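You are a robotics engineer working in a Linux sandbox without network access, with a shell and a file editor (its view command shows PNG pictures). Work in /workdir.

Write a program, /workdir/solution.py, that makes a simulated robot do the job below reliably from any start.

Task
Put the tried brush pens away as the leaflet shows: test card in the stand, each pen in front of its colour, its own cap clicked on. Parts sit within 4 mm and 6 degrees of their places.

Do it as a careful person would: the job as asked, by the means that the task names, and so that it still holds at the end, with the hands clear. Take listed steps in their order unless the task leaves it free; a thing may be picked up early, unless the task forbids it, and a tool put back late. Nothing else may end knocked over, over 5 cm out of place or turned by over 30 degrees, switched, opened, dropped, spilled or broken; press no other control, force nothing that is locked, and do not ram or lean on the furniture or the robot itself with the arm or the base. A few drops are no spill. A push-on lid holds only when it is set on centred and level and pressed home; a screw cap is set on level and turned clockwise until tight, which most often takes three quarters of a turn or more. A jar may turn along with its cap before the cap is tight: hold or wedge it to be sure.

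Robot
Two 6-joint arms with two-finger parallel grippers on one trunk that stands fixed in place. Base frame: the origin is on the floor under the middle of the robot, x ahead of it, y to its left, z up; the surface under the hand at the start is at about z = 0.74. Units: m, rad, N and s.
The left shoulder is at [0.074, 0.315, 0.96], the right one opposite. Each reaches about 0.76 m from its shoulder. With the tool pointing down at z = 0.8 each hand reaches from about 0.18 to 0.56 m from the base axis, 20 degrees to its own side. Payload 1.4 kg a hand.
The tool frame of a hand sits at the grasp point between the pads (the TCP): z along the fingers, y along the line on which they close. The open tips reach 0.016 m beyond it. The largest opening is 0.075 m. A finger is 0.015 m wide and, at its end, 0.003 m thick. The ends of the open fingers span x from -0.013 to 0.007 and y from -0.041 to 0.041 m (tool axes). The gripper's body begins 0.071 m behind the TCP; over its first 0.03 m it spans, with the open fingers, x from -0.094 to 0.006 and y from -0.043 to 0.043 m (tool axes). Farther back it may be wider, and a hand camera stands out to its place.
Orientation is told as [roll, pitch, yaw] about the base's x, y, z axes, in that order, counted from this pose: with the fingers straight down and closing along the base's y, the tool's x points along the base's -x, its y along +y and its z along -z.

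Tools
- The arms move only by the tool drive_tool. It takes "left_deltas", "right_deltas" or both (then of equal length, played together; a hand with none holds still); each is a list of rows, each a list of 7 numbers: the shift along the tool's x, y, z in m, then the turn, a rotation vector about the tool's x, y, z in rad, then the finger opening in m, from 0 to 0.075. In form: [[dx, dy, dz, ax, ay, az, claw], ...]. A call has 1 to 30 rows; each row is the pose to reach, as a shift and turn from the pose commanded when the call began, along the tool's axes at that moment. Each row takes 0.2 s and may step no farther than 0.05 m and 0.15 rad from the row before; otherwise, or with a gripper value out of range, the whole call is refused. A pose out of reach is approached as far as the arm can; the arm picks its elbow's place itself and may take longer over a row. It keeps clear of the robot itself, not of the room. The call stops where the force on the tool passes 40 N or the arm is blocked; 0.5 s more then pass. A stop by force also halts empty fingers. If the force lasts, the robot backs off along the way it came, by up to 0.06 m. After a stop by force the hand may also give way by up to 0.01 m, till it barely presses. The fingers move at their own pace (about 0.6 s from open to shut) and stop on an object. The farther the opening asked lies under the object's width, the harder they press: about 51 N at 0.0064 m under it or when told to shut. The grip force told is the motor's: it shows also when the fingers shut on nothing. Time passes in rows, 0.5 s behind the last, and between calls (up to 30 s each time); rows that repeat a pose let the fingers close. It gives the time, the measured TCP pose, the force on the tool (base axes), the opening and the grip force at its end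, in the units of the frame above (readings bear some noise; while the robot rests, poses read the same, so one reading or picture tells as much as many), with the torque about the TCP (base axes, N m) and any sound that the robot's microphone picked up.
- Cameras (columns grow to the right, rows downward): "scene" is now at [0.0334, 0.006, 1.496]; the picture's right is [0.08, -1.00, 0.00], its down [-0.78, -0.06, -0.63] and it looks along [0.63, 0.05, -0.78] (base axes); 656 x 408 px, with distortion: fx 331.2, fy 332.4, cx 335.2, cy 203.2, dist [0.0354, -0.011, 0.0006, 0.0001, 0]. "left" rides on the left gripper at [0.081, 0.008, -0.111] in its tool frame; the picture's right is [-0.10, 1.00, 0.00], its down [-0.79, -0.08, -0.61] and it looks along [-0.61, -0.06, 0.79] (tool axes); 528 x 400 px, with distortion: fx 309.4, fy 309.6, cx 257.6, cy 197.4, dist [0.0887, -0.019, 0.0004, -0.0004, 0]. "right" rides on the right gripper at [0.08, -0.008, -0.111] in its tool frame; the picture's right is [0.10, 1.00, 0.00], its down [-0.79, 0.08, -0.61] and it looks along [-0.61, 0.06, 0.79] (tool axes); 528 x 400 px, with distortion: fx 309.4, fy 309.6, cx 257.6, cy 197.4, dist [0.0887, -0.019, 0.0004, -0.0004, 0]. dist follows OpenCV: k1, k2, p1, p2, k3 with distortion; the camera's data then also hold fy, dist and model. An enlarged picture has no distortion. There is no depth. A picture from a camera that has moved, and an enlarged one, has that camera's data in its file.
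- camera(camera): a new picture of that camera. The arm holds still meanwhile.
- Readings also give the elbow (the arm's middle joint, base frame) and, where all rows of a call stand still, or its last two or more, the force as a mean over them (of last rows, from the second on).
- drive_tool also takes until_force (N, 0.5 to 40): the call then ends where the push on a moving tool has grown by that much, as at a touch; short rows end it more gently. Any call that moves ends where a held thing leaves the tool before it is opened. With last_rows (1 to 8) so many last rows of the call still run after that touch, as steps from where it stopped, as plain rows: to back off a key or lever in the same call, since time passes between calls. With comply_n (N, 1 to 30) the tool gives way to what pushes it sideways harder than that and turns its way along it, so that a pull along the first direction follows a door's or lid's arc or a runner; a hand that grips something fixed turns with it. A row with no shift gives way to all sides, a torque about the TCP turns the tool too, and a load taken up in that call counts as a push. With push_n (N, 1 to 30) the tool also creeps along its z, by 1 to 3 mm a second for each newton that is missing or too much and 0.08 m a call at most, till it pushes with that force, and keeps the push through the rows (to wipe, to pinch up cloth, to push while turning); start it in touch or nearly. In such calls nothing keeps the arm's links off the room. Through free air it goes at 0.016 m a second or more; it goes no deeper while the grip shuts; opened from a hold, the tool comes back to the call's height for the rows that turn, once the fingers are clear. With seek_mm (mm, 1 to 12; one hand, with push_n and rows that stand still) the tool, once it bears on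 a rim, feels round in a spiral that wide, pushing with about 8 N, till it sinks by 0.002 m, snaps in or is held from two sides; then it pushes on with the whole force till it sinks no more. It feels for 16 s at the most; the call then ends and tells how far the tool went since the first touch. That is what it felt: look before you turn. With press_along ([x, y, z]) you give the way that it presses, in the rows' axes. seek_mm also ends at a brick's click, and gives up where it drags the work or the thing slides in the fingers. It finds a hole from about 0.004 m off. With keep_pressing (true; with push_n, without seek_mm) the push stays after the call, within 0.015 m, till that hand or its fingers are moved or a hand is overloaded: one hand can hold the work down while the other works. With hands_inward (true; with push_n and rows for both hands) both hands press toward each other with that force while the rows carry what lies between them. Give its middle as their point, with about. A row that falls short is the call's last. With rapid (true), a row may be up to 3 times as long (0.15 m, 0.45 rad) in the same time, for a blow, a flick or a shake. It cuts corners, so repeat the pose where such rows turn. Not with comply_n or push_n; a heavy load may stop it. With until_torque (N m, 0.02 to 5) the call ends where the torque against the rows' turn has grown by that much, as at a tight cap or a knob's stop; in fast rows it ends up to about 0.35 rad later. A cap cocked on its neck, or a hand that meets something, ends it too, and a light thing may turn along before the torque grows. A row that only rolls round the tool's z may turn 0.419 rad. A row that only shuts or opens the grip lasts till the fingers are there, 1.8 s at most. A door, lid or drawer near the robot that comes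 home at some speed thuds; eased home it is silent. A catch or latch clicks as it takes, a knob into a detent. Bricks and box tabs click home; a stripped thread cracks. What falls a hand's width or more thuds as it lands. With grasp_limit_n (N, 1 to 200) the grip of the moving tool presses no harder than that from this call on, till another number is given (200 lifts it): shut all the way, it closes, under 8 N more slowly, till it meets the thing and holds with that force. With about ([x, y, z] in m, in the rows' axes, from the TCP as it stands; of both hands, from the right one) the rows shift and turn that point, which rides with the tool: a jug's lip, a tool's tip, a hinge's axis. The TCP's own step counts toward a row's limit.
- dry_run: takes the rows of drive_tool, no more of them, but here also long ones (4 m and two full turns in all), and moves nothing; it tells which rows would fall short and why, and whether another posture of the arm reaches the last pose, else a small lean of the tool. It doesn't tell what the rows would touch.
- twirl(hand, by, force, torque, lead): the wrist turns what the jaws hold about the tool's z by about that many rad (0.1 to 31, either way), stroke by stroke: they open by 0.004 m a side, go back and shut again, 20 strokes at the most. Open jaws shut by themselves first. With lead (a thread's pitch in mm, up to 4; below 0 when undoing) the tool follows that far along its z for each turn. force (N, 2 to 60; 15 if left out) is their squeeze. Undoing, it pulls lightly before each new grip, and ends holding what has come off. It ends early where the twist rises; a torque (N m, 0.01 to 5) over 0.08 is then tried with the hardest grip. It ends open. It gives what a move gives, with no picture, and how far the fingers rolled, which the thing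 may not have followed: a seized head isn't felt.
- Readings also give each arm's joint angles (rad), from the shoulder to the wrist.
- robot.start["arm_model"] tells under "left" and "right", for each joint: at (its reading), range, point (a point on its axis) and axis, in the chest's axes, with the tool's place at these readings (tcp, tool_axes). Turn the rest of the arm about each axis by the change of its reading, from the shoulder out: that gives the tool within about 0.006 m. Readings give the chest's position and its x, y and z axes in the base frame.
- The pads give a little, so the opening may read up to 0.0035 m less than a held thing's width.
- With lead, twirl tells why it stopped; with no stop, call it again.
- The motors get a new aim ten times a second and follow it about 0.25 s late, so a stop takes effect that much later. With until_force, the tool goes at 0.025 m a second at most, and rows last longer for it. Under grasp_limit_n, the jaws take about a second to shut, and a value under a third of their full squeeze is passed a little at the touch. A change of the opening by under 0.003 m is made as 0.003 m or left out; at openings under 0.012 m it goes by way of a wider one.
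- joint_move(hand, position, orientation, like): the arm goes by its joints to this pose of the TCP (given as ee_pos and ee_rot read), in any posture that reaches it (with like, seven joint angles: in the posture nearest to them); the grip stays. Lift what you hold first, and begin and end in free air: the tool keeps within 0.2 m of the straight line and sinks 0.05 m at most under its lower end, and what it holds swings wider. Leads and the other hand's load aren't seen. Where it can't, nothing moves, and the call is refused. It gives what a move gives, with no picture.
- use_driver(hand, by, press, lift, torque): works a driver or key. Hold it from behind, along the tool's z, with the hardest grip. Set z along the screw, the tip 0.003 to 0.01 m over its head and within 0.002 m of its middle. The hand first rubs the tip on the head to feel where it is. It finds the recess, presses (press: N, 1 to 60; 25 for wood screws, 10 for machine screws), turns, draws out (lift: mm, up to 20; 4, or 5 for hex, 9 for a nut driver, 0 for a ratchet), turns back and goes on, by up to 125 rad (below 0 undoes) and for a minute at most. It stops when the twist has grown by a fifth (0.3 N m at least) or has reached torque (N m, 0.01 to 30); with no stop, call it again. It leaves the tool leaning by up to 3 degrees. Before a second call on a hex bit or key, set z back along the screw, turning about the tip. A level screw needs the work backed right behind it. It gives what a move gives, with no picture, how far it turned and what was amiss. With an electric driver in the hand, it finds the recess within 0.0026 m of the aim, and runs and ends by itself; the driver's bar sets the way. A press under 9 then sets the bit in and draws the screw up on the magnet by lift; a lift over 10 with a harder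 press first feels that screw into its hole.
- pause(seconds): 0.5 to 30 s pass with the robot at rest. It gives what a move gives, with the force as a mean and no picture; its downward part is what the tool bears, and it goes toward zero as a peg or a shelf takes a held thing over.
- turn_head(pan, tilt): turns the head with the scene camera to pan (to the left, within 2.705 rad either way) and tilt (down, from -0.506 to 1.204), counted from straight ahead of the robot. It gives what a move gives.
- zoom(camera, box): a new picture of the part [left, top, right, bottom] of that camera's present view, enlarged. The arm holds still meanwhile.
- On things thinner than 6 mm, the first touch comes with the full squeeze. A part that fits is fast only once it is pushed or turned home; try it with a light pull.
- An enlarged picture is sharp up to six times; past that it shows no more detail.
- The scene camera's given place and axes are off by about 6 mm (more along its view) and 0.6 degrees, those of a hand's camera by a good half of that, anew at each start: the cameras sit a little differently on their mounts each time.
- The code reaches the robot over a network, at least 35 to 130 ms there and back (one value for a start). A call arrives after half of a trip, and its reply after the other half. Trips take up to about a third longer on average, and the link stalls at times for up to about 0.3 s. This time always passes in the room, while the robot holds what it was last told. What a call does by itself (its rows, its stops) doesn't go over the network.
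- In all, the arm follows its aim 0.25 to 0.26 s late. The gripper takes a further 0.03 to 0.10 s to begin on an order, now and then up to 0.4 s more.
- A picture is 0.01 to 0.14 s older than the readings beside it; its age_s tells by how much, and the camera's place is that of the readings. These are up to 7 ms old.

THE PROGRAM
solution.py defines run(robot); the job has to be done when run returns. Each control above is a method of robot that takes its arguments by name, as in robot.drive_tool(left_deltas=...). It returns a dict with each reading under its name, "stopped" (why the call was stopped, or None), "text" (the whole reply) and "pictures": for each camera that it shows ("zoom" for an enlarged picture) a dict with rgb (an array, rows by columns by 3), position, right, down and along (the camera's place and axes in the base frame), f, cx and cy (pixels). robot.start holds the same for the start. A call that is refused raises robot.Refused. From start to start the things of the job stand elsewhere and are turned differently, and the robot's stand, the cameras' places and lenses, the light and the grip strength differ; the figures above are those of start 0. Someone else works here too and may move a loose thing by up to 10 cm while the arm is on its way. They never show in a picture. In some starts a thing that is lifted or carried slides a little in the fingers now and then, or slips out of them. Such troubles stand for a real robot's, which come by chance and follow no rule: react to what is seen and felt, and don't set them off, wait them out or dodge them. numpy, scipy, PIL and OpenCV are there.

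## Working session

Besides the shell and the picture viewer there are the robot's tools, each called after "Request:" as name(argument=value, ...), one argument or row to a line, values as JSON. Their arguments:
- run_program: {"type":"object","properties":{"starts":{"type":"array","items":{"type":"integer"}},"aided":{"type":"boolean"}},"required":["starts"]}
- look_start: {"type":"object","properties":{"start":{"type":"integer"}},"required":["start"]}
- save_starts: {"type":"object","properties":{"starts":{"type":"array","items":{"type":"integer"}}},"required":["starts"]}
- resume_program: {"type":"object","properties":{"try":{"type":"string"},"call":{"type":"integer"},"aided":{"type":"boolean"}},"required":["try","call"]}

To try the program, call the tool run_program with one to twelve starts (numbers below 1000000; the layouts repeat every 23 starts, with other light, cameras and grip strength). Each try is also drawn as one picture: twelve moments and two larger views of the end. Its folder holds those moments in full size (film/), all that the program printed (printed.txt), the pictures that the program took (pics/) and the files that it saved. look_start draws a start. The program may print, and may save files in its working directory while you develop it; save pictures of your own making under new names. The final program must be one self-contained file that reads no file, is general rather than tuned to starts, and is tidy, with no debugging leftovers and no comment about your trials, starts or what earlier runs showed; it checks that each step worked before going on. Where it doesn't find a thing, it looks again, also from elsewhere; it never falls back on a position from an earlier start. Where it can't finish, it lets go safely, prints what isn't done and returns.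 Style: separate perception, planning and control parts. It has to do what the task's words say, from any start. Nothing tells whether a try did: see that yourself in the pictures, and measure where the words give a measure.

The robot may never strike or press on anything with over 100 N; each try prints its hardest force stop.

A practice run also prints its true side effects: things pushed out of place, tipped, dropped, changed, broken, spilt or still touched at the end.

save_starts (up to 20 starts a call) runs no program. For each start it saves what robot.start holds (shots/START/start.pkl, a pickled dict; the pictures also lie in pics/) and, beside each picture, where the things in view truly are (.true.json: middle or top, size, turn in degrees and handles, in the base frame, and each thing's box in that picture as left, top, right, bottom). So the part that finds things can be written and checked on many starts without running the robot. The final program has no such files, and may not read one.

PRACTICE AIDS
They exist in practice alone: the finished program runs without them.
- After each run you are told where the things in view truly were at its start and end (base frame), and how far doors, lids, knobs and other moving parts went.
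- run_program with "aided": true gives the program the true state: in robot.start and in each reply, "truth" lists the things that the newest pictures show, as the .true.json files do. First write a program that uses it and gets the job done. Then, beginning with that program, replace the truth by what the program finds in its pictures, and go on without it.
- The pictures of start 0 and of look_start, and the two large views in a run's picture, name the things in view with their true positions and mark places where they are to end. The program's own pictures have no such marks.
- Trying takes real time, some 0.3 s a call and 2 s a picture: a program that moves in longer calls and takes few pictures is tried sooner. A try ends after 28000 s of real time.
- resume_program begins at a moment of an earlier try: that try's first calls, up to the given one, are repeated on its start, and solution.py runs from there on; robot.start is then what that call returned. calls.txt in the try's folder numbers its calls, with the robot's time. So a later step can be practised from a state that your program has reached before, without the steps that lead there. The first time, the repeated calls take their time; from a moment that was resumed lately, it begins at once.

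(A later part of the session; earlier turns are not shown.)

```bash
cd /workdir && cat parts/40_control.py parts/50_setup.py
```

```text
# =============================================================================
# Control
# =============================================================================

ROW_TIME, ROW_SHIFT, ROW_TURN, CALL_ROWS = 0.2, 0.046, 0.14, 30
WIDE_OPEN = 0.075
WRIST_LEAD = np.array([0.0, 0.0, 0.0, 0.15, 0.15, 0.15])


def timed_rows(arm, waypoints, speed):
    """Joints every ROW_TIME along some waypoints, easing in and out; the slower wrist leads."""
    waypoints = np.asarray(waypoints)
    dense = np.vstack([np.linspace(a, b, 8, endpoint=False) for a, b in zip(waypoints, waypoints[1:])]
                      + [waypoints[-1]])
    tools = arm.read_pose(dense)
    steps = gap(tools[:-1], tools[1:])
    way = np.r_[0, np.cumsum(np.maximum(norm(steps[:, :3]), norm(steps[:, 3:]) / 3) + 1e-9)]
    ramp = min(0.7, max(0.2, way[-1] / speed))
    duration = max(way[-1] / speed + ramp, 2 * ramp)
    clock = np.linspace(0, duration, 100)
    done = np.cumsum(np.minimum(np.minimum(clock, duration - clock) / ramp, 1.0))
    times = np.arange(1, math.ceil(duration / ROW_TIME) + 1) * ROW_TIME
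    return np.stack([np.interp(np.interp(times + lead, clock, done / done[-1] * way[-1]), way, dense[:, i])
                     for i, lead in enumerate(WRIST_LEAD)], 1)


class Hand:
    """One arm with its gripper: what it reads, what it was told and where it should be."""

    def __init__(self, rig, name):
        self.rig, self.name, self.arm = rig, name, Arm(name)
        self.read(rig.robot.start)
        self.command, self.goal = self.joints, self.joints
        self.command_known = False
        self.opening = WIDE_OPEN
        self.heading = np.zeros(6)
        self.lags = [[band] * 3 for band in (0.002, 0.005, 0.003, 0.010, 0.009, 0.008)]
        self.load, self.grip = None, None

    def read(self, reply):
        self.joints = self.arm.joints_in(reply)
        self.width = reply[self.name + "_width"]
        self.force = np.array(reply[self.name + "_ft_force"])

    @property
    def tool(self):
        return self.arm.tool(self.joints)

    @property
    def dead_band(self):
        """How far each joint stops short of its command, as lately seen."""
        return np.array([np.median(lags[-15:]) for lags in self.lags])

    def send(self, rows, **options):
        """Command rows of joints; tells why the robot stopped, or None."""
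        steps = gap(*(self.arm.read_pose(q) for q in (np.vstack([self.command, rows[:-1]]), rows)))
        counts = np.ceil(np.maximum(norm(steps[:, :3]) / ROW_SHIFT, norm(steps[:, 3:]) / ROW_TURN) + 1e-9)
        rows = np.vstack([np.linspace(a, b, int(count) + 1)[1:]
                          for a, b, count in zip([self.command, *rows], rows, counts)])
        first = 0
        for _ in rows:
            some = rows[first:first + CALL_ROWS]
            if not len(some):
                break
            deltas = gap(np.eye(4), inverse(self.arm.read_pose(self.command)) @ self.arm.read_pose(some))
            deltas = deltas[np.maximum.accumulate(norm(deltas[:, 3:])) < 2.6]
            table = [[*map(float, delta), float(self.opening)] for delta in deltas]
            reply = self.rig.call("drive_tool", **{self.name + "_deltas": table}, **options)
            first += len(deltas)
            self.command = rows[first - 1]
            if reply["stopped"] or "fell short" in reply["text"]:
                self.command, self.goal, self.command_known = self.joints, self.joints, False
                self.heading = np.zeros(6)
                return reply["stopped"]
        return None

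    def anchor(self):
        """Make the command known again, by a joint move on the spot."""
        tool = self.arm.read_pose(self.goal)
        self.rig.call("joint_move", hand=self.name, position=tool[:3, 3].tolist(),
                      orientation=Rotation.from_matrix(tool[:3, :3] @ TOOL_DOWN).as_euler("xyz").tolist(),
                      like=self.arm.joint_list(self.goal))
        self.command, self.command_known = self.goal, True

    def follow(self, legs, speed, rest=4, **options):
        """Go along legs of joint waypoints, leading each joint by its dead band."""
        wanted = np.vstack([timed_rows(self.arm, leg, speed) for leg in legs])
        rows, band, last = [], self.dead_band, self.goal.copy()
        far = abs(wanted[-1] - legs[-1][0]) > 0.05
        for q in wanted:
            moving = abs(q - last) > 0.0007
            self.heading = np.where(moving, np.sign(q - last), self.heading)
            last = np.where(moving, q, last)
            rows.append(q + self.heading * band)
        self.goal = wanted[-1]
        stopped = self.send(np.array(rows + rows[-1:] * rest), **options)
        if stopped is None and rest >= 4:
            for i in np.flatnonzero(far):
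                self.lags[i].append(np.clip((self.command - self.joints)[i] * self.heading[i], 0, 0.02))
        return stopped

    def line(self, tool):
        """Joint waypoints of the straight way from where the tool should be to a pose."""
        start = self.arm.tool(self.goal)
        shares = np.linspace(0, 1, 3 + int(travel_between(start, tool) / 0.01))
        q, room = self.arm.solve(between(start, tool, shares))
        if room[1:].min() < min(room[0], 0.0) - 0.02:
            raise Setback("out of the %s hand's reach" % self.name)
        return np.vstack([self.goal, q[1:]])

    def glide(self, tool, speed=0.06, rest=4, **options):
        return self.follow([self.line(tool)], speed, rest, **options)

    def miss(self, point=(0.0, 0.0, 0.0)):
        """The shift of a point of the tool that is left to the goal."""
        return self.arm.jacobian(self.joints, point)[:3] @ (self.goal - self.joints)

    def settle(self, point=(0.0, 0.0, 0.0), tolerance=0.0015):
        """Shake off the joints' friction with a fading tremor, if a point is not at its goal."""
        if norm(self.miss(point)) > tolerance:
            fading = np.r_[np.linspace(1, 0.15, 6) * (-1) ** np.arange(6), 0, 0]
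            self.heading = np.zeros(6)
            self.send(self.goal + np.outer(fading, 1.5 * self.dead_band))

    def push(self, point, force, rows=3):
        """Raise the push of a point of the tool, which is at its goal, to a force."""
        command = self.goal + self.arm.strain(self.goal, point, force)
        self.heading = np.zeros(6)
        return self.send(np.vstack([np.linspace(self.command, command, rows + 1)[1:], command]))

    def set_opening(self, opening, **options):
        self.opening = opening
        return self.send(np.array([self.command] * 2), **options)

    def holds(self, kind):
        return self.opening == 0 and max(kind.width - 0.005, 0.0008) < self.width < kind.width + 0.003


class Rig:
    """The robot's two hands and three cameras."""

    def __init__(self, robot):
        self.robot = robot
        self.hands = {name: Hand(self, name) for name in HANDS}
        self.lenses = robot.start["pictures"]
        self.whites = {name: white_of([picture]) for name, picture in self.lenses.items()}
        self.head = picture_pose(self.lenses["scene"])
        self.head_error = np.eye(4)
        self.reply = robot.start

    def call(self, control, **arguments):
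        try:
            self.reply = getattr(self.robot, control)(**arguments)
        except self.robot.Refused as refusal:
            raise Setback("%s was refused: %s" % (control, refusal))
        for hand in self.hands.values():
            if hand.name + "_joint angles" in self.reply:
                hand.read(self.reply)
        return self.reply

    def other(self, hand):
        return self.hands["left" if hand.name == "right" else "right"]

    def camera_pose(self, camera):
        if camera == "scene":
            return self.head @ self.head_error
        return self.hands[camera].arm.camera(self.hands[camera].joints)

    def look(self, camera, points, margin=0.01, screen=Shape()):
        """A view of some points with a margin round them, as large as the camera gives it."""
        lens = self.lenses[camera]
        size = np.array(lens["rgb"].shape[1::-1])
        local = place(inverse(self.camera_pose(camera)), points)
        pixels = project_with_lens(lens, local)
        spare = margin * lens["f"] / max(local[:, 2].min(), 0.05)
        low, high = np.clip(pixels.min(0) - spare, 0, size), np.clip(pixels.max(0) + spare, 0, size)
        half = np.maximum((high - low) / 2, size / 12)
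        middle = np.clip((low + high) / 2, half, size - half)
        box = [int(round(v)) for v in (*(middle - half), *(middle + half))]
        picture = self.call("zoom", camera=camera, box=box)["pictures"]["zoom"]
        for hand in self.hands.values():
            shape = gripper(hand.width).at(hand.tool)
            screen += shape if hand.name == camera else arm_shape(hand.arm, hand.joints, hand.width)
        return View(picture, self.camera_pose(camera), self.whites[camera], screen, camera)


# =============================================================================
# The job
# =============================================================================

STAND_CORNERS = box_corners([STAND_FRONT, -STAND_LENGTH / 2, 0], [STAND_BACK, STAND_LENGTH / 2, 0])[::2]
STAND = block([STAND_FRONT, -STAND_LENGTH / 2, TABLE_Z - STAND_Z], [STAND_BACK, STAND_LENGTH / 2, 0], 0.01)
TILES = [box_corners([x - 0.19, y - 0.26, TABLE_Z], [x + 0.19, y + 0.26, 0.8])
         for x, y in ((0.52, 0.38), (0.44, -0.17), (0.72, -0.3), (0.38, 0.15), (0.45, -0.48), (0.75, 0.45))]


class Part:
    """A pen, a cap or the card: where it rests (None if held or lost) and its seat in the stand."""

    def __init__(self, kind, colour):
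        self.kind, self.colour = kind, colour
        self.name = "card" if kind is CARD else "%s %s" % (colour, kind.name)
        self.frame, self.seat = None, None
        self.placed = False

    @property
    def corners(self):
        return place(self.frame, self.kind.corners)


class Workplace:
    """The robot at its table: what stands where, and moving about between it."""

    def __init__(self, robot):
        self.rig = Rig(robot)
        self.random = np.random.default_rng(1)
        self.stand = None
        self.card = Part(CARD, "any")
        self.pens, self.caps = ([Part(kind, colour) for colour in COLOURS] for kind in (PEN, CAP))
        self.parts = [self.card, *self.pens, *self.caps]
        self.furniture = {"unknown": Shape(hull(box_corners([0.25, -0.7, TABLE_Z], [1.0, 0.7, 0.87])))}
        self.boards = {}

    def things(self, without=None):
        """The shape of all that is on the table."""
        resting = [part.kind.shape.at(part.frame) for part in self.parts
                   if part.frame is not None and part is not without]
        return sum([*self.furniture.values(), *resting], Shape())

    def things_in_stand(self):
        return sum([part.kind.shape.at(part.frame) for part in self.parts if part.placed], Shape())

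    def obstacles(self, hand):
        other = self.rig.other(hand)
        shape = ROOM + self.things() + arm_shape(other.arm, other.joints, other.width)
        return shape + other.load.kind.shape.at(other.tool @ other.grip) if other.load else shape

    def carried(self, hand):
        shape = gripper(max(hand.width, hand.opening))
        return shape + hand.load.kind.shape.at(hand.grip) if hand.load else shape

    # ---- moving about

    def travel(self, hand, goal, rest=4, opening=None):
        """Take a hand through free air to some joints; an empty other hand makes way."""
        other = self.rig.other(hand)
        if not hand.command_known:
            hand.anchor()
        if not other.load and clearance(hand.arm, goal, self.carried(hand),
                                        arm_shape(other.arm, other.joints, other.width)) < 0.025:
            self.park(other)
        if opening is not None:
            hand.opening = opening
        route = find_path(hand.arm, hand.goal, goal, self.carried(hand), self.obstacles(hand), self.random)
        stopped = hand.follow(list(zip(route, route[1:])), 0.2, rest)
        if stopped:
            raise Setback("the %s hand was stopped on its way: %s" % (hand.name, stopped))

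    def park(self, hand):
        side = hand.arm.side
        goal = hand.arm.solve(pointing([0.2, 0.52 * side, 1.0], 0.9 * side, math.pi / 2))[0]
        if joint_distance(goal, hand.goal) > 0.02:
            self.travel(hand, goal, rest=0)

    def park_hands(self):
        for hand in self.rig.hands.values():
            self.park(hand)

    # ---- getting to know the place

    def find_stand(self):
        rig = self.rig
        stand = locate_stand(rig.look("scene", box_corners([0.42, -0.3, STAND_Z], [0.78, 0.4, STAND_Z])))
        if stand is None:
            raise Setback("the stand is not in sight")
        view = rig.look("scene", place(stand, STAND_CORNERS), 0.02)
        register_on_stand(view, stand, 0.006, 0.01, (0.004, 0.003, 0.002))
        rig.head_error = inverse(rig.head) @ view.frame
        self.stand = stand
        view = rig.look("scene", place(stand, box_corners([0.08, -0.26, -0.04], [0.3, 0.4, 0.16])), 0.0)
        self.furniture.update(stand=STAND.at(stand), leaflet=LEAFLET.at(find_leaflet(view, stand)[0]))

    def calibrate_hand(self, hand):
        """Learn how an arm truly stands from its camera's sightings of the stand."""
        rig, arm = self.rig, hand.arm
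        corners = place(self.stand, STAND_CORNERS)
        outline = place(self.stand, np.vstack([HOLES, HOLES[1:5] + [SLOT_X, 0, 0]]))
        sightings = []
        for _ in range(16):
            options = viewpoints(arm, rig.lenses[hand.name], outline, self.carried(hand), self.obstacles(hand),
                                 self.random, (0.2, 0.4), 0.025 if len(sightings) > 1 else 0.045, 30000)
            if not len(options):
                continue
            self.travel(hand, options[most_telling(arm, [s[0] for s in sightings], options, self.stand)], rest=6)
            view = rig.look(hand.name, corners, 0.015 if len(sightings) > 1 else 0.05)
            sighting = sight_stand(view, self.stand)
            if sighting is not None:
                sightings.append((hand.joints, *sighting))
                calibrate(arm, sightings)
                if len(sightings) >= 7:
                    return
        raise Setback("the %s camera does not find the stand" % hand.name)

    def find_card(self):
        """Find the card in its rest, and from its colours where each part belongs."""
        for tile in TILES[2], TILES[1], TILES[4], TILES[5], TILES[0]:
            view = self.rig.look("scene", tile, 0.08)
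            frame, score = find_card(view, tile.min(0)[:2], tile.max(0)[:2])
            if score < 0.7:
                continue
            view = self.rig.look("scene", place(frame, CARD.corners), 0.05)
            frame, score = find_card(view, frame[:2, 3] - 0.05, frame[:2, 3] + 0.05)
            frame, fit = measure([view], CARD, "any", resting_guess(CARD, frame, 0.004))
            colours = CARD.colours(frame, view)
            if colours and fit.support > 0.6:
                self.card.frame = frame
                self.furniture["card rest"] = CARD_REST.at(frame)
                for pen, cap in zip(self.pens, self.caps):
                    pen.seat = pose(position=HOLES[colours.index(pen.colour)] - HOLE_DEPTH * UP)
                    cap.seat = shifted(pen.seat, PEN.body * UP)
                return
        raise Setback("the card is not in sight")

    def decoys(self, part):
        """The shape of what else shows a part's colour."""
        others = [other.kind.shape.at(other.frame) for other in self.parts if other is not part
                  and other.frame is not None and other.colour in (part.colour, "any")]
        return sum(others, self.furniture["leaflet"])

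    def spot(self, parts):
        """Rough frames for lost pens and caps, from the head camera; those found only."""
        found = {}
        for tile in TILES:
            wanted = [part for part in parts if found.get(part, (0.0,))[0] < 0.65]
            if not wanted:
                break
            view = self.rig.look("scene", tile, 0.03)
            for part in wanted:
                for score, frames in find_cylinders(view, part.kind, part.colour, self.decoys(part))[:1]:
                    whole = view.shows(place(frames[0], 1.1 * part.kind.corners)).all()
                    if score * (1.0 if whole else 0.7) > found.get(part, (0.3,))[0]:
                        found[part] = (score * (1.0 if whole else 0.7), frames)
        return {part: frames for part, (_, frames) in found.items()}

    def second_view(self, points, margin):
        """A view of some points from a hand that looks across the head's line of sight; or None."""
        middle, options = points.mean(0), []
        for hand in self.rig.hands.values():
            if hand.load is None:
                q = viewpoints(hand.arm, self.rig.lenses[hand.name], points, self.carried(hand),
                               self.obstacles(hand), self.random, (0.17, 0.4), 0.03, 6000)
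                sights = hand.arm.camera(q)[:, :3, 3] - middle
                apart = norm(np.cross(unit(sights), unit(self.rig.head[:3, 3] - middle)))
                merit = np.minimum(apart, 0.65) - norm(sights) + 0.5 * unit(sights)[:, 2]
                options += zip(merit - 0.2 * joint_distance(q, hand.joints), [hand] * len(q), q)
        if not options:
            return None
        _, hand, q = max(options, key=lambda option: option[0])
        self.travel(hand, q)
        return self.rig.look(hand.name, points, margin)

    def seek(self, parts):
        """Find lost pens and caps, each from the head and from a hand."""
        self.park_hands()
        rough = self.spot(parts)
        groups = []
        for part, frames in rough.items():
            part.frame = frames[0]
            group = next((group for group in groups
                          if norm(group[0].corners.mean(0) - part.corners.mean(0)) < 0.14), None)
            groups.append([part]) if group is None else group.append(part)
        clouds = [np.vstack([part.corners for part in group]) for group in groups]
        overviews = [self.rig.look("scene", points, 0.03) for points in clouds]
        self.find_boards()
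        for group, points, overview in zip(groups, clouds, overviews):
            views = [view for view in (overview, self.second_view(points, 0.02)) if view]
            for part in group:
                frame, quality = pin_down(views, part.kind, part.colour, rough[part], self.random)
                part.frame = frame if quality > 0.9 else None
                note('seek', part.name, '%.2f' % quality, off(self, part, frame) if frame is not None else '')  #D

    def find_boards(self):
        """Find the pen rest and the peg board, at first under their parts."""
        for name, board, parts in (("pen rest", PEN_REST, self.pens), ("peg board", PEG_BOARD, self.caps)):
            middles = [part.corners.mean(0) for part in parts if part.frame is not None and not part.placed]
            near = self.boards.get(name, np.median(middles, axis=0) if middles else None)
            if near is not None:
                view = self.rig.look("scene", box_corners(near - [0.12, 0.2, 0], near + [0.12, 0.2, 0]), 0.02)
                frame, score = board.find(view, near, 0.12)
                if score > 0.4:
                    self.boards[name], self.furniture[name] = frame[:3, 3] + TABLE_Z * UP, board.shape.at(frame)

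    def check_stand(self):
        """Follow the stand, and what is in it, if it has slid."""
        view = self.rig.look("scene", place(self.stand, STAND_CORNERS), 0.02, self.things_in_stand())
        moved = follow_stand(view, self.stand)
        note('stand', mm(gap(self.stand, moved)[[0, 1, 5]]))  #D
        self.stand, self.furniture["stand"] = moved, STAND.at(moved)
        for part in self.parts:
            if part.placed:
                part.frame = self.stand @ part.seat

    def survey(self):
        """See from the head that the loose parts still are where they were; seek the others."""
        held = [hand.load for hand in self.rig.hands.values()]
        self.park_hands()
        self.check_stand()
        for parts in self.pens, self.caps:
            resting = [part for part in parts if part.frame is not None and not part.placed]
            if resting:
                view = self.rig.look("scene", np.vstack([part.corners for part in resting]), 0.02)
                for part in resting:
                    if (view.shows(part.corners).all()
                            and likeness([view], part.kind, part.colour, part.frame[None])[0] < 0.3):
                        part.frame = None
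        lost = [part for part in self.pens + self.caps if part.frame is None and part not in held]
        if lost:
            self.seek(lost)

    def get_to_know(self):
        self.park_hands()
        self.find_stand()
        self.find_card()
        for hand in self.rig.hands.values():
            self.calibrate_hand(hand)
            self.park(hand)
        self.seek(self.pens + self.caps)
        del self.furniture["unknown"]
```

```bash
cd /workdir && cat parts/60_job.py e9.py src/dev.py
```

```text
class Job(Workplace):
    """Taking, passing on and mounting the parts."""

    def plan_for(self, part):
        arms = {name: hand.arm for name, hand in self.rig.hands.items()}
        things = self.things(without=part)
        return Plan(arms, part.kind, self.stand @ part.seat, ROOM + things, free_spots(part.kind, self.stand, things))

    def holder(self, part):
        return next((hand for hand in self.rig.hands.values() if hand.load is part), None)

    def check_hold(self, hand):
        if not hand.holds(hand.load.kind):
            raise Setback("the %s is not in the %s hand" % (hand.load.name, hand.name))

    # ---- short moves

    def move(self, hand, tool, speed=0.05, rest=4):
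        """Take a hand straight to a pose."""
        stopped = hand.glide(tool, speed, rest)
        if stopped:
            raise Setback("the %s hand was stopped: %s" % (hand.name, stopped))

    def close_in(self, hand, tool):
        """Bring open fingers to a pose, along their length, and shut them."""
        self.move(hand, backed(tool, 0.028))
        hand.settle()
        self.move(hand, tool, 0.04)
        note('  close_in', hand.name, 'miss', mm(hand.miss()))  #D
        hand.set_opening(0.0)

    def let_go(self, hand, opening):
        """Open the fingers and draw them back."""
        hand.load = None
        hand.set_opening(opening)
        ways = [backed(hand.tool, share * STANDOFF) for share in (1.0, 0.8, 0.6)]
        self.move(hand, next((way for way in ways if hand.arm.solve(way)[1] > 0), ways[-1]), rest=0)

    # ---- looking at held parts

    def look_at_load(self, hand, camera, slack):
        view = self.rig.look(camera, place(hand.tool @ hand.grip, hand.load.kind.corners), 0.02)
        view.slack = slack
        return view

    def measure_grip(self, hand, views):
        """Measure how a part lies between the pads, with the hand's camera and some other views."""
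        part = hand.load
        views = [self.look_at_load(hand, hand.name, 0.0003), *views]
        frame = hand.tool @ flat_between_pads(part.kind, hand.grip)
        results = []
        for width, random in ((1.0, None), (3.0, self.random)):
            guess = Guess(frame, hand.tool, [0.004 * width, 0.0005, 0.004 * width], [0.012, 0.06 * width, 0.012])
            results.append(measure(views, part.kind, part.colour, guess, random))
            if results[-1][1].support > 0.65:
                break
        frame, fit = max(results, key=lambda result: result[1].count)
        note('  grip', desc(hand.grip), '->', desc(inverse(hand.tool) @ frame), len(results), '%.2f' % fit.support, off(self, part, frame))  #D
        if fit.support < 0.35:
            raise Setback("the %s does not show in the %s hand" % (part.name, hand.name))
        hand.grip = inverse(hand.tool) @ frame

    def watch(self, holder, points):
        """Bring the free hand to where it sees some points from the holder's side.

        Returns the cameras to look with.
        """
        hand, middle = self.rig.other(holder), points.mean(0)
        q = viewpoints(hand.arm, self.rig.lenses[hand.name], points, self.carried(hand), self.obstacles(hand),
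                       self.random, (0.14, 0.42), 0.035, 12000)
        if not len(q):
            return [holder.name, "scene"]
        eyes = hand.arm.camera(q)[:, :3, 3]
        merit = (abs(unit(eyes - middle) @ holder.tool[:3, 1]) - 2.5 * norm(eyes - middle)
                 - 0.2 * joint_distance(q, hand.joints))
        screen = arm_shape(holder.arm, holder.joints, holder.width) + self.things()
        best = np.argsort(-merit)[:60]
        hidden = np.array([screen.hides(eye, points, 0.003).mean() for eye in eyes[best]])
        self.travel(hand, q[best[np.argmax(merit[best] - 2 * hidden)]])
        return [holder.name, "scene", hand.name]

    def sight_over_stand(self, hand, cameras, points):
        """Measure a held part against the stand, near some points; tells how far off it was."""
        part, views = hand.load, []
        expected = hand.tool @ hand.grip
        for camera in cameras:
            view = self.rig.look(camera, points, 0.012 if camera == "scene" else 0.04, self.things_in_stand())
            screen, view.screen = view.screen, view.screen + part.kind.shape.at(expected)
            register_near(view, self.stand, points.mean(0))
            view.screen = screen
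            views.append(view)
        results = []
        for width, random in ((1.0, None), (3.0, self.random)):
            guess = Guess(expected, hand.tool, [0.003 * width, 0.002, 0.003 * width], [0.008, 0.03 * width, 0.008])
            results.append(measure(views, part.kind, part.colour, guess, random))
            if results[-1][1].support > 0.65:
                break
        frame, fit = max(results, key=lambda result: result[1].count)
        note('  sight', ' '.join('%s%.1f:%d/%d' % (v.camera[0], v.slack * 1e3, a.sum(), s.sum()) for v, a, s in zip(views, fit.agree, fit.sought)), len(results), mm(fit.x[:6]), off(self, part, frame))  #D
        if fit.support < 0.35:
            raise Setback("the %s does not show in the %s hand" % (part.name, hand.name))
        hand.grip = inverse(hand.tool) @ frame
        return travel_between(expected, frame)

    # ---- the steps

    def pick(self, part, plan):
        """Take a part from where it rests, after a close look."""
        hands, seen_by = self.rig.hands, None
        overview = self.rig.look("scene", part.corners, 0.02)
        for _ in range(4):
            cost, name, tool, opening = plan.best_pick(part.frame, {name: hands[name].joints for name in HANDS})
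            if not np.isfinite(cost):
                raise Setback("no way to take the %s" % part.name)
            hand = hands[name]
            if seen_by is hand and travel_between(hand.tool, backed(tool, STANDOFF)) < 0.035:
                break
            self.travel(hand, hand.arm.solve(backed(tool, STANDOFF))[0], opening=opening)
            view, seen_by = self.rig.look(name, part.corners, 0.02), hand
            view.slack, overview.slack = 0.0003, 0.003
            frame, quality = pin_down([view, overview], part.kind, part.colour, [part.frame], self.random)
            note('  seen', '%.2f' % quality, mm(frame[:3, 3] - part.frame[:3, 3]), off(self, part, frame))  #D
            if quality < 1.0 or likeness([view], part.kind, part.colour, frame[None])[0] < 0.4:
                part.frame = None
                raise Setback("the %s is not where it was" % part.name)
            part.frame = frame
        else:
            raise Setback("no steady view of the %s" % part.name)
        note('pick', part.name, name, '%.2f' % cost, desc(inverse(tool) @ part.frame), '%.3f' % opening, 'dip %.0f' % np.degrees(np.arcsin(-tool[2, 2])))  #D
        hand.opening = opening
        self.close_in(hand, tool)
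        hand.load, hand.grip, part.frame = part, inverse(hand.tool) @ part.frame, None
        self.check_hold(hand)
        self.move(hand, shifted(hand.tool, LIFT * UP))
        self.check_hold(hand)
        self.measure_grip(hand, [self.look_at_load(hand, "scene", 0.003)])

    def hand_over(self, giver, new_grip):
        """Pass a part to the other hand; tells whether the arms can meet for it."""
        part, taker = giver.load, self.rig.other(giver)
        handling = HANDLINGS[part.kind]
        middle = np.array([self.stand[0, 3] - 0.18, 0.0, 0.95])
        joints = find_meeting(giver.arm, taker.arm, handling, giver.grip, new_grip, middle, ROOM + self.things(),
                              self.random)
        if joints is None:
            return False
        self.travel(giver, joints[0])
        self.check_hold(giver)
        tool = taker.arm.tool(joints[1])
        overview = self.look_at_load(giver, "scene", 0.003)
        self.travel(taker, taker.arm.solve(backed(tool, STANDOFF))[0], opening=handling.wide)
        view, planned = self.look_at_load(giver, taker.name, 0.002), giver.grip
        self.measure_grip(giver, [view, overview])
        if travel_between(planned, giver.grip) > 0.015:
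            return True
        view.slack = 0.0003
        frame = measure([view], part.kind, part.colour, Guess(giver.tool @ giver.grip, tool, 0.0018, 0.006))[0]
        self.close_in(taker, nearest_tool(part.kind, frame, new_grip, tool))
        if not taker.holds(part.kind):
            self.let_go(taker, handling.wide)
            raise Setback("the %s hand missed the %s" % (taker.name, part.name))
        taker.load, taker.grip = part, inverse(taker.tool) @ frame
        self.let_go(giver, handling.wide)
        self.check_hold(taker)
        self.measure_grip(taker, [self.look_at_load(taker, giver.name, 0.002), self.look_at_load(taker, "scene", 0.003)])
        return True

    def put_down(self, hand, tool):
        """Set a part on the table, where the tool's pose has it."""
        part, spot = hand.load, tool @ hand.grip
        self.travel(hand, hand.arm.solve(shifted(tool, 0.03 * UP))[0])
        self.check_hold(hand)
        self.measure_grip(hand, [self.look_at_load(hand, "scene", 0.003)])
        spot = pose(spot[:3, :3], spot[:3, 3])
        self.move(hand, shifted(nearest_tool(part.kind, spot, hand.grip, tool), -0.002 * UP), 0.03)
        part.frame = spot
        self.let_go(hand, HANDLINGS[part.kind].wide)
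        return True

    def mount(self, hand, tool):
        """Lower a pen into its hole or a cap onto its pen, and leave it there."""
        part = hand.load
        handling, goal = HANDLINGS[part.kind], self.stand @ part.seat

        def at(height, aside=np.zeros(3)):
            return nearest_tool(part.kind, shifted(goal, height * UP + aside), hand.grip, tool)

        def height():
            return (hand.tool @ hand.grip)[2, 3] - goal[2, 3]

        self.travel(hand, hand.arm.solve(at(handling.entry + 0.012))[0])
        self.check_hold(hand)
        points = goal[:3, 3] + handling.entry * UP + box_corners([-0.008, -0.008, 0.002], [0.008, 0.008, 0.045])
        cameras = self.watch(hand, points)
        low = handling.entry - 0.009 if part.kind is PEN else 0.008
        for attempt in range(8):
            if self.sight_over_stand(hand, cameras, points) > 0.012:
                return True
            aside = 0.0012 * (attempt > 1) * about(2, 2.4 * attempt)[0]
            self.move(hand, at(handling.entry + 0.006, aside), 0.03)
            hand.settle(hand.grip[:3, 3], 0.002)
            miss = hand.miss(hand.grip[:3, 3])  #D
            self.move(hand, at(low, aside), 0.025)
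            note('  down', mm(miss), mm(hand.miss(hand.grip[:3, 3])), hand.force)  #D
            self.check_hold(hand)
            if height() < low + 0.005:
                break
            self.move(hand, shifted(hand.tool, (handling.entry + 0.009 - height()) * UP), 0.04)
        else:
            raise Setback("the %s does not go into its place" % part.name)
        self.move(hand, shifted(hand.tool, (0.002 - height()) * UP), 0.03)
        home = part.kind is PEN or self.click_on(hand, height)
        part.frame, part.placed = goal, home
        self.let_go(hand, handling.loose)
        note('  left', true_of(part) and (true_of(part)['centre'], true_of(part)['tilt']))  #D
        return True

    def click_on(self, hand, height):
        """Press the cap down, ever harder, until it clicks."""
        clicked = False
        for force in (8, 14, 20, 26, 32):
            stopped = hand.push(hand.grip[:3, 3], -force * UP)
            note('  press', force, hand.force, mm(height()), {k: v for k, v in self.rig.reply.items() if 'sound' in k or 'heard' in k}, [l for l in self.rig.reply['text'].split('\n') if 'click' in l or 'sound' in l], true_of(hand.load) and (true_of(hand.load)['centre'], true_of(hand.load)['tilt']))  #D
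            clicked = "click" in self.rig.reply["text"]
            if clicked or stopped:
                break
        hand.push(hand.grip[:3, 3], 0 * UP)
        return True

    def recover(self):
        """After a setback: give up what is no longer held, and get the hands clear."""
        for hand in self.rig.hands.values():
            if hand.load and not hand.holds(hand.load.kind):
                hand.load = None
            if not hand.load and hand.opening == 0:
                hand.set_opening(0.03)
            ways = np.array([shifted(backed(hand.tool, back), up * UP)
                             for back, up in ((0.045, 0), (0, 0.045), (0.03, 0.03), (0.02, 0), (0, 0.02))])
            shape, obstacles = self.carried(hand), self.obstacles(hand)
            if shape.clearance(hand.tool, obstacles) < 0.01:
                halfway = np.array([between(hand.tool, way, 0.4) for way in ways])
                gaps = shape.clearance(ways, obstacles) + shape.clearance(halfway, obstacles)
                hand.glide(ways[np.argmax(np.where(hand.arm.solve(ways)[1] > 0, gaps, -1))], 0.04)

    def put_away(self, part):
        """Take a part step by step to its place; tells whether it got there."""
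        steps = {"mount": self.mount, "hand over": self.hand_over, "put down": self.put_down}
        setbacks = 0
        for _ in range(16):
            try:
                hand = self.holder(part)
                if hand is None:
                    self.survey()
                    if part.frame is None:
                        raise Setback("the %s is not in sight" % part.name)
                    self.pick(part, self.plan_for(part))
                    continue
                for cost, step, target in self.plan_for(part).next_steps(hand.name, hand.grip)[:8]:
                    note(step, hand.name, '%.2f' % cost, desc(target if step == 'hand over' else hand.grip))  #D
                    if steps[step](hand, target):
                        break
                else:
                    raise Setback("no way on with the %s" % part.name)
                if part.placed:
                    return True
            except Setback as setback:
                note('SETBACK', setback)  #D
                setbacks += 1
                self.recover()
                if setbacks > 4:
                    break
        return False
def run(robot):
    job = Job(robot); rig = job.rig
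    try:
        job.get_to_know(); LOG['stand'] = job.stand; save_state(job, 'known')
        for part in job.pens[1], job.pens[4], job.caps[1], job.caps[4]:
            if part.kind is CAP and not job.pens[job.caps.index(part)].placed: continue
            ok = job.put_away(part); note('DONE', part.name, ok)
            if not ok and job.holder(part): break
        job.park_hands(); rig.look('scene', place(job.stand, STAND_CORNERS), 0.1)
    except Exception: print(traceback.format_exc()[-500:]); note(traceback.format_exc()[-700:])
    finally: dump()


# ---- development only
import faulthandler, pickle, time, traceback, os
faulthandler.dump_traceback_later(WATCH, exit=True)
np.set_printoptions(precision=4, suppress=True, linewidth=170)
LOG = dict(views=[], calls=[], n=0)
_call, _look = Rig.call, Rig.look
def call(self, control, **kw):
    LOG['n'] += 1
    t = time.time(); r = _call(self, control, **kw)
    LOG['calls'].append(dict(q={h.name: h.joints for h in self.hands.values()}, n=LOG['n'], control=control, kw=kw, real=time.time() - t, tag=LOG.get('tag'), r={k: v for k, v in r.items() if k != 'pictures'}))
    for x in r.get('truth') or []: LOG.setdefault('truth', {})[x['name']] = x
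    if 'pictures' in r and 'zoom' in r['pictures']: LOG['pic'] = {k: v for k, v in r['pictures']['zoom'].items() if k != 'rgb'}
    return r
def look(self, camera, points, margin=0.01, screen=Shape()):
    v = _look(self, camera, points, margin, screen)
    LOG['views'].append(dict(n=LOG['n'], camera=camera, pic=LOG['pic'], frame=v.frame, white=self.whites[camera], screen=(v.screen.solids, v.screen.balls), tag=LOG.get('tag'),
                             joints={h.name: h.joints for h in self.hands.values()}, widths={h.name: h.width for h in self.hands.values()},
                             errors={h.name: h.arm.errors for h in self.hands.values()}, truth=self.reply.get('truth'), loads={h.name: (h.load.name, h.grip) for h in self.hands.values() if h.load}))
    v.n = LOG['n']
    return v
Rig.call, Rig.look = call, look
def dump(): pickle.dump(LOG, open('log.pkl', 'wb'))
class _P(pickle.Pickler):
    def persistent_id(self, o):
        if isinstance(o, type) and globals().get(o.__name__) is o and o.__module__ == __name__: return o.__name__
        for k in ('PEN', 'CAP', 'CARD'):
            if o is globals().get(k, self): return k
class _U(pickle.Unpickler):
    def persistent_load(self, k): return globals()[k]
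def save_state(job, name):
    robot = job.rig.robot; job.rig.robot = None
    with open('state_%s.pkl' % name, 'wb') as f: _P(f).dump((job, LOG['n']))
    job.rig.robot = robot
    print('state', name, 'at call', LOG['n'])
def load_state(robot, path):
    job, LOG['n'] = _U(open(path, 'rb')).load(); job.rig.robot = robot
    return job

def true_of(part): return LOG.get('truth', {}).get({'pen': '%s brush pen', 'cap': '%s pen cap', 'card': 'pen test card%.0s'}[part.kind.name] % part.colour)
def off(job, part, frame):
    x = true_of(part); st = LOG.get('truth', {}).get('pink pen stand')
    if not x or not st: return ''
    W = pose(np.eye(3), np.array(st['centre']) + [-0.0178, 0, 0.02]) @ inverse(job.stand)
    mid = CARD.middle if part.kind is CARD else np.array([0, 0, part.kind.length / 2])
    return 'err%s tilt %.1f/%s' % (((place(W @ frame, mid) - x['centre']) * 1e3).round().astype(int), np.degrees(np.arccos(min(1, (W @ frame)[2, 2]))), x['tilt'])
def desc(H): return 'phi%.0f s%.0f' % (np.degrees(np.arctan2(H[0, 2], H[2, 2])), place(inverse(H), PAD)[2] * 1e3)
NOTES = open('notes.txt', 'w')
def note(*a):
    t = [c['r']['time'] for c in LOG['calls'][-5:] if 'time' in c['r']]
    print('#%d %.0fs' % (LOG['n'], t[-1] if t else 0), *a, file=NOTES, flush=True)
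def mm(v): return (np.asarray(v) * 1e3).round(1)

_send = Hand.send
def send(self, rows, **o):
    r = _send(self, rows, **o); LOG.setdefault('sends', []).append(dict(n=LOG['n'], hand=self.name, rows=np.array(rows), q=self.joints, goal=self.goal, o=o, known=self.command_known)); return r
Hand.send = send
```

```bash
cd /workdir && cat parts/20_vision.py
```

```text
# =============================================================================
# Perception
# =============================================================================

# Hue, half the range of hues (degrees) and least saturation.
COLOURS = {"red": (0, 13, 0.50), "orange": (24, 9, 0.68), "yellow": (50, 14, 0.57),
           "green": (120, 42, 0.38), "blue": (226, 14, 0.45), "purple": (278, 32, 0.38)}
WOOD = (38, 17, 0.32)


def project_with_lens(lens, points):
    """Pixels of points, given in the camera's frame, in its plain picture."""
    xy = points[..., :2] / np.maximum(points[..., 2:], 1e-3)
    r2 = np.minimum(dot(xy, xy), 2.0)[..., None]
    xy = xy * (1 + lens["dist"][0] * r2 + lens["dist"][1] * r2 ** 2)
    return xy * [lens["f"], lens["fy"]] + [lens["cx"], lens["cy"]]


class View:
    """An enlarged, white-balanced picture, with its camera's pose in the world.

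    The screen is the shape of what is known to stand in the way, and the slack is how far
    the camera's pose may be off sideways.
    """

    def __init__(self, picture, frame, white=(1.0, 1.0, 1.0), screen=Shape(), camera="scene"):
        self.f = picture["f"]
        self.centre = np.array([picture["cx"], picture["cy"]])
        self.rgb = cv2.GaussianBlur(picture["rgb"].astype(np.float32), (0, 0), 0.8) / np.float32(white) / 255
        self.size = np.array(self.rgb.shape[1::-1])
        self.frame = frame
        self.screen = screen
        self.camera = camera
        self.slack = 0.002 if camera == "scene" else 0.001
        self.tints = {}

    @property
    def eye(self):
        return self.frame[:3, 3]

    def local(self, points):
        return (points - self.eye) @ self.frame[:3, :3]

    def project(self, points):
        local = self.local(points)
        return local[..., :2] / np.maximum(local[..., 2:], 1e-3) * self.f + self.centre

    def pixels_per_metre(self, points):
        return self.f / np.maximum(self.local(points)[..., 2], 1e-3)

    def ray(self, pixels):
        xy = (np.asarray(pixels) - self.centre) / self.f
        return unit(np.concatenate([xy, np.ones(xy.shape[:-1] + (1,))], -1) @ self.frame[:3, :3].T)

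    def at_height(self, pixels, z):
        ray = self.ray(pixels)
        return self.eye + ray * ((z - self.eye[2]) / ray[..., 2:])

    def holds(self, pixels, border=2.0):
        return ((pixels > border) & (pixels < self.size - 1 - border)).all(-1)

    def shows(self, points, margin=0.001):
        """Which points lie in the picture and not behind the screen."""
        return (self.holds(self.project(points)) & (self.local(points)[:, 2] > 0.02)
                & ~self.screen.hides(self.eye, points, margin))

    def sample(self, pixels, image=None):
        """Values of the picture at an array (rows, columns, 2) of pixels."""
        pixels = np.asarray(pixels, np.float32)
        return cv2.remap(self.rgb if image is None else image, pixels[..., 0], pixels[..., 1],
                         cv2.INTER_LINEAR,
                         borderMode=cv2.BORDER_REPLICATE if image is None else cv2.BORDER_CONSTANT)

    def tint(self, colour):
        """How surely each pixel has a colour, "any" of them, or that of "wood"."""
        if colour == "any":
            return np.max([self.tint(name) for name in COLOURS], axis=0)
        if colour not in self.tints:
            middle, half, least = WOOD if colour == "wood" else COLOURS[colour]
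            hue, saturation, value = cv2.split(cv2.cvtColor(self.rgb, cv2.COLOR_RGB2HSV))
            off = abs((hue - middle + 180) % 360 - 180)
            self.tints[colour] = (np.clip((half - off) / 4 + 0.5, 0, 1) * np.clip(value / 0.04 - 1.5, 0, 1)
                                  * np.clip((saturation - least) / 0.08 + 0.5, 0, 1))
        return self.tints[colour]

    def filled(self, colour, point):
        """The tint with gaps closed that are as small as the white marks on a part at a point."""
        size = 2 * int(np.clip(0.0035 * self.pixels_per_metre(point), 1, 15)) + 1
        if (colour, size) not in self.tints:
            brush = cv2.getStructuringElement(cv2.MORPH_ELLIPSE, (size, size))
            self.tints[colour, size] = cv2.morphologyEx(self.tint(colour), cv2.MORPH_CLOSE, brush)
        return self.tints[colour, size]


def white_of(pictures):
    """A camera's colour cast, from the bright, pale parts of its pictures."""
    rgb = np.vstack([p["rgb"][::4, ::4].reshape(-1, 3) for p in pictures]).astype(float) + 1
    level = rgb.mean(1)
    usable = rgb[(level > np.percentile(level, 45)) & (rgb.max(1) < 250)]
    if len(usable) < 200:
        usable = rgb[level > np.percentile(level, 45)]
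    white = np.median(usable / usable.mean(1, keepdims=True), axis=0)
    return white * np.percentile(level, 75) / 200


# ---- fitting outlines to edges

def profiles(view, pixels, normals, reach, image=None):
    """The picture along each outward normal, every half pixel, and the offsets."""
    offsets = np.arange(-math.ceil(reach + 6), math.ceil(reach + 6) + 0.1, 0.5)
    return view.sample(pixels[:, None] + offsets[:, None] * normals[:, None], image), offsets


def colour_steps(rgb):
    steps = np.zeros(rgb.shape[:2])
    steps[:, 2:-2] = norm(rgb[:, 4:] - rgb[:, :-4])
    return steps


def peak_of(strength, offsets):
    """Where each row is greatest, between samples, and the index there."""
    index = np.clip(strength.argmax(1), 1, len(offsets) - 2)
    rows = np.arange(len(index))
    a, b, c = (strength[rows, index + k] for k in (-1, 0, 1))
    shift = np.clip((a - c) / np.minimum(2 * (a - 2 * b + c), -1e-9), -1, 1)
    return offsets[index] + shift * (offsets[1] - offsets[0]), index


def beside(values, index, shift):
    return values[np.arange(len(index)), np.clip(index + shift, 0, values.shape[1] - 1)]


def dark_edges(view, pixels, normals, reach):
    """The edges where something dark gives way to the stand's pale top."""
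    rgb, offsets = profiles(view, pixels, normals, reach.max())
    grey = rgb.mean(-1)
    rise = np.zeros_like(grey)
    rise[:, 2:-2] = grey[:, 4:] - grey[:, :-4]
    found, index = peak_of(rise * (abs(offsets) <= reach[:, None] + 0.5), offsets)
    inner, outer = beside(grey, index, -3), beside(rgb, index, 5)
    pale = (outer.min(1) > 0.6 * outer.max(1)) & (outer.mean(1) > 0.35)
    return found, pale & (inner < 0.87 * outer.mean(1)) & (abs(found) <= reach + 0.5)


def any_edges(view, pixels, normals, reach):
    """The strongest change of colour along each normal."""
    rgb, offsets = profiles(view, pixels, normals, reach.max())
    steps = colour_steps(rgb)
    found, index = peak_of(steps * (abs(offsets) <= reach[:, None] + 0.5), offsets)
    return found, (beside(steps, index, 0) > 0.04) & (abs(found) <= reach)


def edges_of(colour):
    """A finder of the edges where a colour ends."""

    def find(view, pixels, normals, reach):
        rgb, offsets = profiles(view, pixels, normals, reach.max())
        tint = profiles(view, pixels, normals, reach.max(), view.tint(colour))[0]
        sums = np.cumsum(tint, 1)
        fall = np.zeros_like(tint)
        fall[:, 8:-8] = (2 * sums[:, 8:-8] - sums[:, :-16] - sums[:, 16:]) / 8
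        nearness = np.clip(1 - 0.3 * (offsets / (reach[:, None] + 1.5)) ** 2, 0, 1)
        rough, index = peak_of(fall * nearness * (abs(offsets) <= reach[:, None] + 1.5), offsets)
        window = abs(offsets - rough[:, None] - 0.7) <= 2.3
        found = peak_of(colour_steps(rgb) * window, offsets)[0]
        return found, (beside(fall, index, 0) > 0.4) & (abs(found) <= reach + 1)

    return find


class Fit:
    """The result of fit_outline: parameters, their covariance, and the edges that agree."""

    def __init__(self, x, covariance, agree, sought):
        self.x, self.covariance, self.agree, self.sought = x, covariance, agree, sought

    @property
    def support(self):
        return sum(a.sum() for a in self.agree) / max(1, sum(s.sum() for s in self.sought))

    @property
    def count(self):
        return int(sum(a.sum() for a in self.agree))


def fit_outline(views, outline, find_edges, spread, reaches, noise=0.0002, start=0.0):
    """Fit parameters x, known to be zero within a spread, so that an outline meets edges.

    outline(x, view) gives points, a second point along the outline for each, one inside it,
    and which of them to seek. The search narrows through the reaches (in metres).
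    """
    spread = np.asarray(spread, float)
    x, prior = np.zeros(len(spread)) + start, np.diag(1 / spread ** 2)
    hessian, agree, sought = prior, [], []
    for reach in reaches:
        terms, sought = [], []
        for view in views:
            points, onward, inside, wanted = outline(x, view)
            pixels, scale = view.project(points), view.pixels_per_metre(points)
            normals = unit(view.project(onward) - pixels)[:, ::-1] * [1, -1]
            normals *= np.where(dot(normals, view.project(inside) - pixels) > 0, -1, 1)[:, None]
            wanted = wanted & view.shows(points)
            found, valid = np.zeros(len(points)), np.zeros(len(points), bool)
            if wanted.any():
                found[wanted], valid[wanted] = find_edges(
                    view, pixels[wanted], normals[wanted], np.clip(reach * scale[wanted], 1.5, 60))
            terms.append((view, normals, dot(pixels, normals) + found, valid, scale))
            sought.append(wanted)

        def misses(at):
            return np.concatenate([(dot(view.project(outline(at, view)[0]), normals) - edge) / scale
                                   for view, normals, edge, _, scale in terms])

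        valid = np.concatenate([term[3] for term in terms])
        sigma = noise + 0.35 / np.concatenate([term[4] for term in terms])
        miss = misses(x)
        steps = np.diag(np.minimum(spread, 1e-3) * 0.02)
        slopes = np.stack([(misses(x + step) - miss) / step.sum() for step in steps], 1)
        change = np.zeros(len(x))
        for tolerance in (reach, reach / 2, reach / 4, reach / 6):
            weight = valid / (1 + ((miss + slopes @ change) / np.maximum(tolerance, 1.5 * sigma)) ** 2) ** 2
            weight = weight / (2 * sigma) ** 2
            hessian = prior + slopes.T @ (slopes * weight[:, None])
            change = -np.linalg.solve(hessian, prior @ x + slopes.T @ (weight * miss))
        x = x + change
        good = valid & (abs(miss + slopes @ change) < 2 * sigma)
        agree = np.split(good, np.cumsum([len(s) for s in sought])[:-1])
    return Fit(x, np.linalg.inv(hessian), agree, sought)


# ---- the stand

SLOT, BORDER = 6, 7


def stand_outline():
    """Edges on the stand's top: points, onward points, inside points, and to what each
    belongs (a hole's number, SLOT or BORDER)."""
    angles = np.linspace(0, 2 * math.pi, 20, endpoint=False)
    ring = np.c_[np.cos(angles), np.sin(angles), 0 * angles]
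    pieces = [(hole + HOLE_RADIUS * ring, ring, i) for i, hole in enumerate(HOLES)]
    for x, side, owner in ((SLOT_X - SLOT_WIDTH / 2, -1, SLOT), (SLOT_X + SLOT_WIDTH / 2, 1, SLOT),
                           (STAND_FRONT, -1, BORDER), (STAND_BACK, 1, BORDER)):
        pieces.append((np.linspace([x, -0.121, 0], [x, 0.121, 0], 30), [[side, 0, 0]] * 30, owner))
    for side in (-1, 1):
        y = side * STAND_LENGTH / 2
        pieces.append((np.linspace([-0.012, y, 0], [0.047, y, 0], 10), [[0, side, 0]] * 10, BORDER))
    points, outward = (np.vstack([piece[i] for piece in pieces]) for i in (0, 1))
    owners = np.concatenate([[owner] * len(piece) for piece, _, owner in pieces])
    return (points, points + 1e-4 * np.cross(UP, outward), points - 1e-3 * outward), owners


STAND_EDGES, STAND_OWNERS = stand_outline()


def find_holes(view, low, high):
    """The pixels of the six holes, left to right, sought between two corners; or None."""
    step = 0.001
    x, y = np.meshgrid(np.arange(low[0], high[0], step), np.arange(low[1], high[1], step), indexing="ij")
    ground = np.stack([x, y, np.full(x.shape, STAND_Z)], -1)
    grey = cv2.GaussianBlur(view.sample(view.project(ground)).mean(-1), (0, 0), 1.0)
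    around = cv2.morphologyEx(grey, cv2.MORPH_CLOSE, cv2.getStructuringElement(cv2.MORPH_ELLIPSE, (25, 25)))
    dark = cv2.morphologyEx((grey < 0.74 * around).astype(np.uint8), cv2.MORPH_OPEN, np.ones((5, 5)))
    _, _, stats, centres = cv2.connectedComponentsWithStats(dark)
    round_ones = ((stats[:, 4] > 50) & (stats[:, 2:4].max(1) < 25)
                  & (stats[:, 4] > 0.55 * stats[:, 2] * stats[:, 3]))
    spots = np.asarray(low) + step * centres[round_ones][:, ::-1]
    best, least = None, 0.005
    for first, last in itertools.permutations(spots, 2):
        span = first - last
        if 0.165 < span[1] < 0.265 and abs(span[0]) < 0.7 * span[1]:
            distances = norm(np.linspace(first, last, 6)[:, None] - spots)
            if distances.min(1).max() < least:
                best, least = spots[distances.argmin(1)], distances.min(1).max()
    return None if best is None else view.project(np.c_[best, np.full(6, STAND_Z)])


def register_on_stand(view, stand, shift, turn, reaches):
    """Correct a view's pose, known to a shift and a turn, by the stand's edges.

    The holes and the slot are sought first, then the border too. Returns the last fit.
    """
    given = view.frame

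    def outline(x, _):
        seen = given @ inverse(given @ nudge(x)) @ stand
        return [place(seen, points) for points in STAND_EDGES] + [wanted]

    spread = [shift] * 3 + [turn] * 3
    wanted = STAND_OWNERS != BORDER
    fit = fit_outline([view], outline, dark_edges, spread, reaches, noise=0.00005)
    wanted = np.ones_like(wanted)
    fit = fit_outline([view], outline, any_edges, spread, (0.0012, 0.0008), noise=0.00005, start=fit.x)
    view.frame = given @ nudge(fit.x)
    return fit


def register_near(view, stand, point):
    """Correct a hand's view by what it shows of the stand; its slack then holds near a point."""
    fit = register_on_stand(view, stand, 0.0015, 0.004, (0.003, 0.002, 0.0015))
    sight = view.local(point)
    slopes = across(np.vstack([np.eye(3), np.cross(np.eye(3), sight)]), unit(sight))
    view.slack = 0.0002 + math.sqrt(np.trace(slopes.T @ fit.covariance @ slopes) / 2)


def follow_stand(view, stand):
    """The pose of the stand, which may have slid a little, from a view of known pose."""
    def moved(x):
        return stand @ pose(about(2, x[2]), [x[0], x[1], 0.0])

    def outline(x, _):
        return [place(moved(x), points) for points in STAND_EDGES] + [STAND_OWNERS != BORDER]

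    fit = fit_outline([view], outline, dark_edges, [0.004, 0.004, 0.03], (0.005, 0.003, 0.002, 0.001), 0.00005)
    return moved(fit.x) if fit.count > 30 else stand


def sight_stand(view, stand):
    """The pose of a roughly known camera from the whole stand, and its covariance; or None."""
    pixels = find_holes(view, stand[:2, 3] - [0.12, 0.22], stand[:2, 3] + [0.12, 0.22])
    if pixels is None:
        return None
    rough, spread = view.frame, np.array([0.012] * 3 + [0.06] * 3)

    def misses(x):
        view.frame = rough @ nudge(x * spread)
        return np.r_[(view.project(place(stand, HOLES)) - pixels).ravel(), x]

    view.frame = rough @ nudge(least_squares(misses, np.zeros(6)).x * spread)
    fit = register_on_stand(view, stand, 0.03, 0.15, (0.006, 0.004, 0.002, 0.0015))
    return (view.frame, fit.covariance) if fit.count > 170 else None


def locate_stand(view):
    """The stand's level pose in a view of the head camera, or None."""
    pixels = find_holes(view, (0.3, -0.5), (0.9, 0.5))
    if pixels is None:
        return None
    holes = view.at_height(pixels, STAND_Z)
    along = holes[0] - holes[-1]
    return pose(about(2, math.atan2(-along[0], along[1])), holes.mean(0))


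def calibrate(arm, sightings):
    """Fit an arm's errors to sightings: joint readings, camera pose and its covariance.

    Returns each sighting's remaining miss in standard deviations.
    """
    joints, frames, covariances = (np.array(part) for part in zip(*sightings))
    wobble = np.diag(np.array([0.0006] * 3 + [0.002] * 3) ** 2)
    whiten = np.linalg.inv(np.linalg.cholesky(covariances + wobble))

    def misses(x):
        arm.errors = Arm.USUAL_ERRORS + x * Arm.ERROR_SPREAD
        miss = gap(np.eye(4), inverse(frames) @ arm.camera(joints))
        return np.r_[(whiten @ miss[..., None]).ravel(), x]

    start = (arm.errors - Arm.USUAL_ERRORS) / Arm.ERROR_SPREAD
    x = least_squares(misses, start, max_nfev=15).x
    x = least_squares(misses, x, loss="soft_l1", f_scale=2.5, max_nfev=15).x
    return np.sqrt((misses(x)[:-len(x)].reshape(-1, 6) ** 2).mean(1))
```

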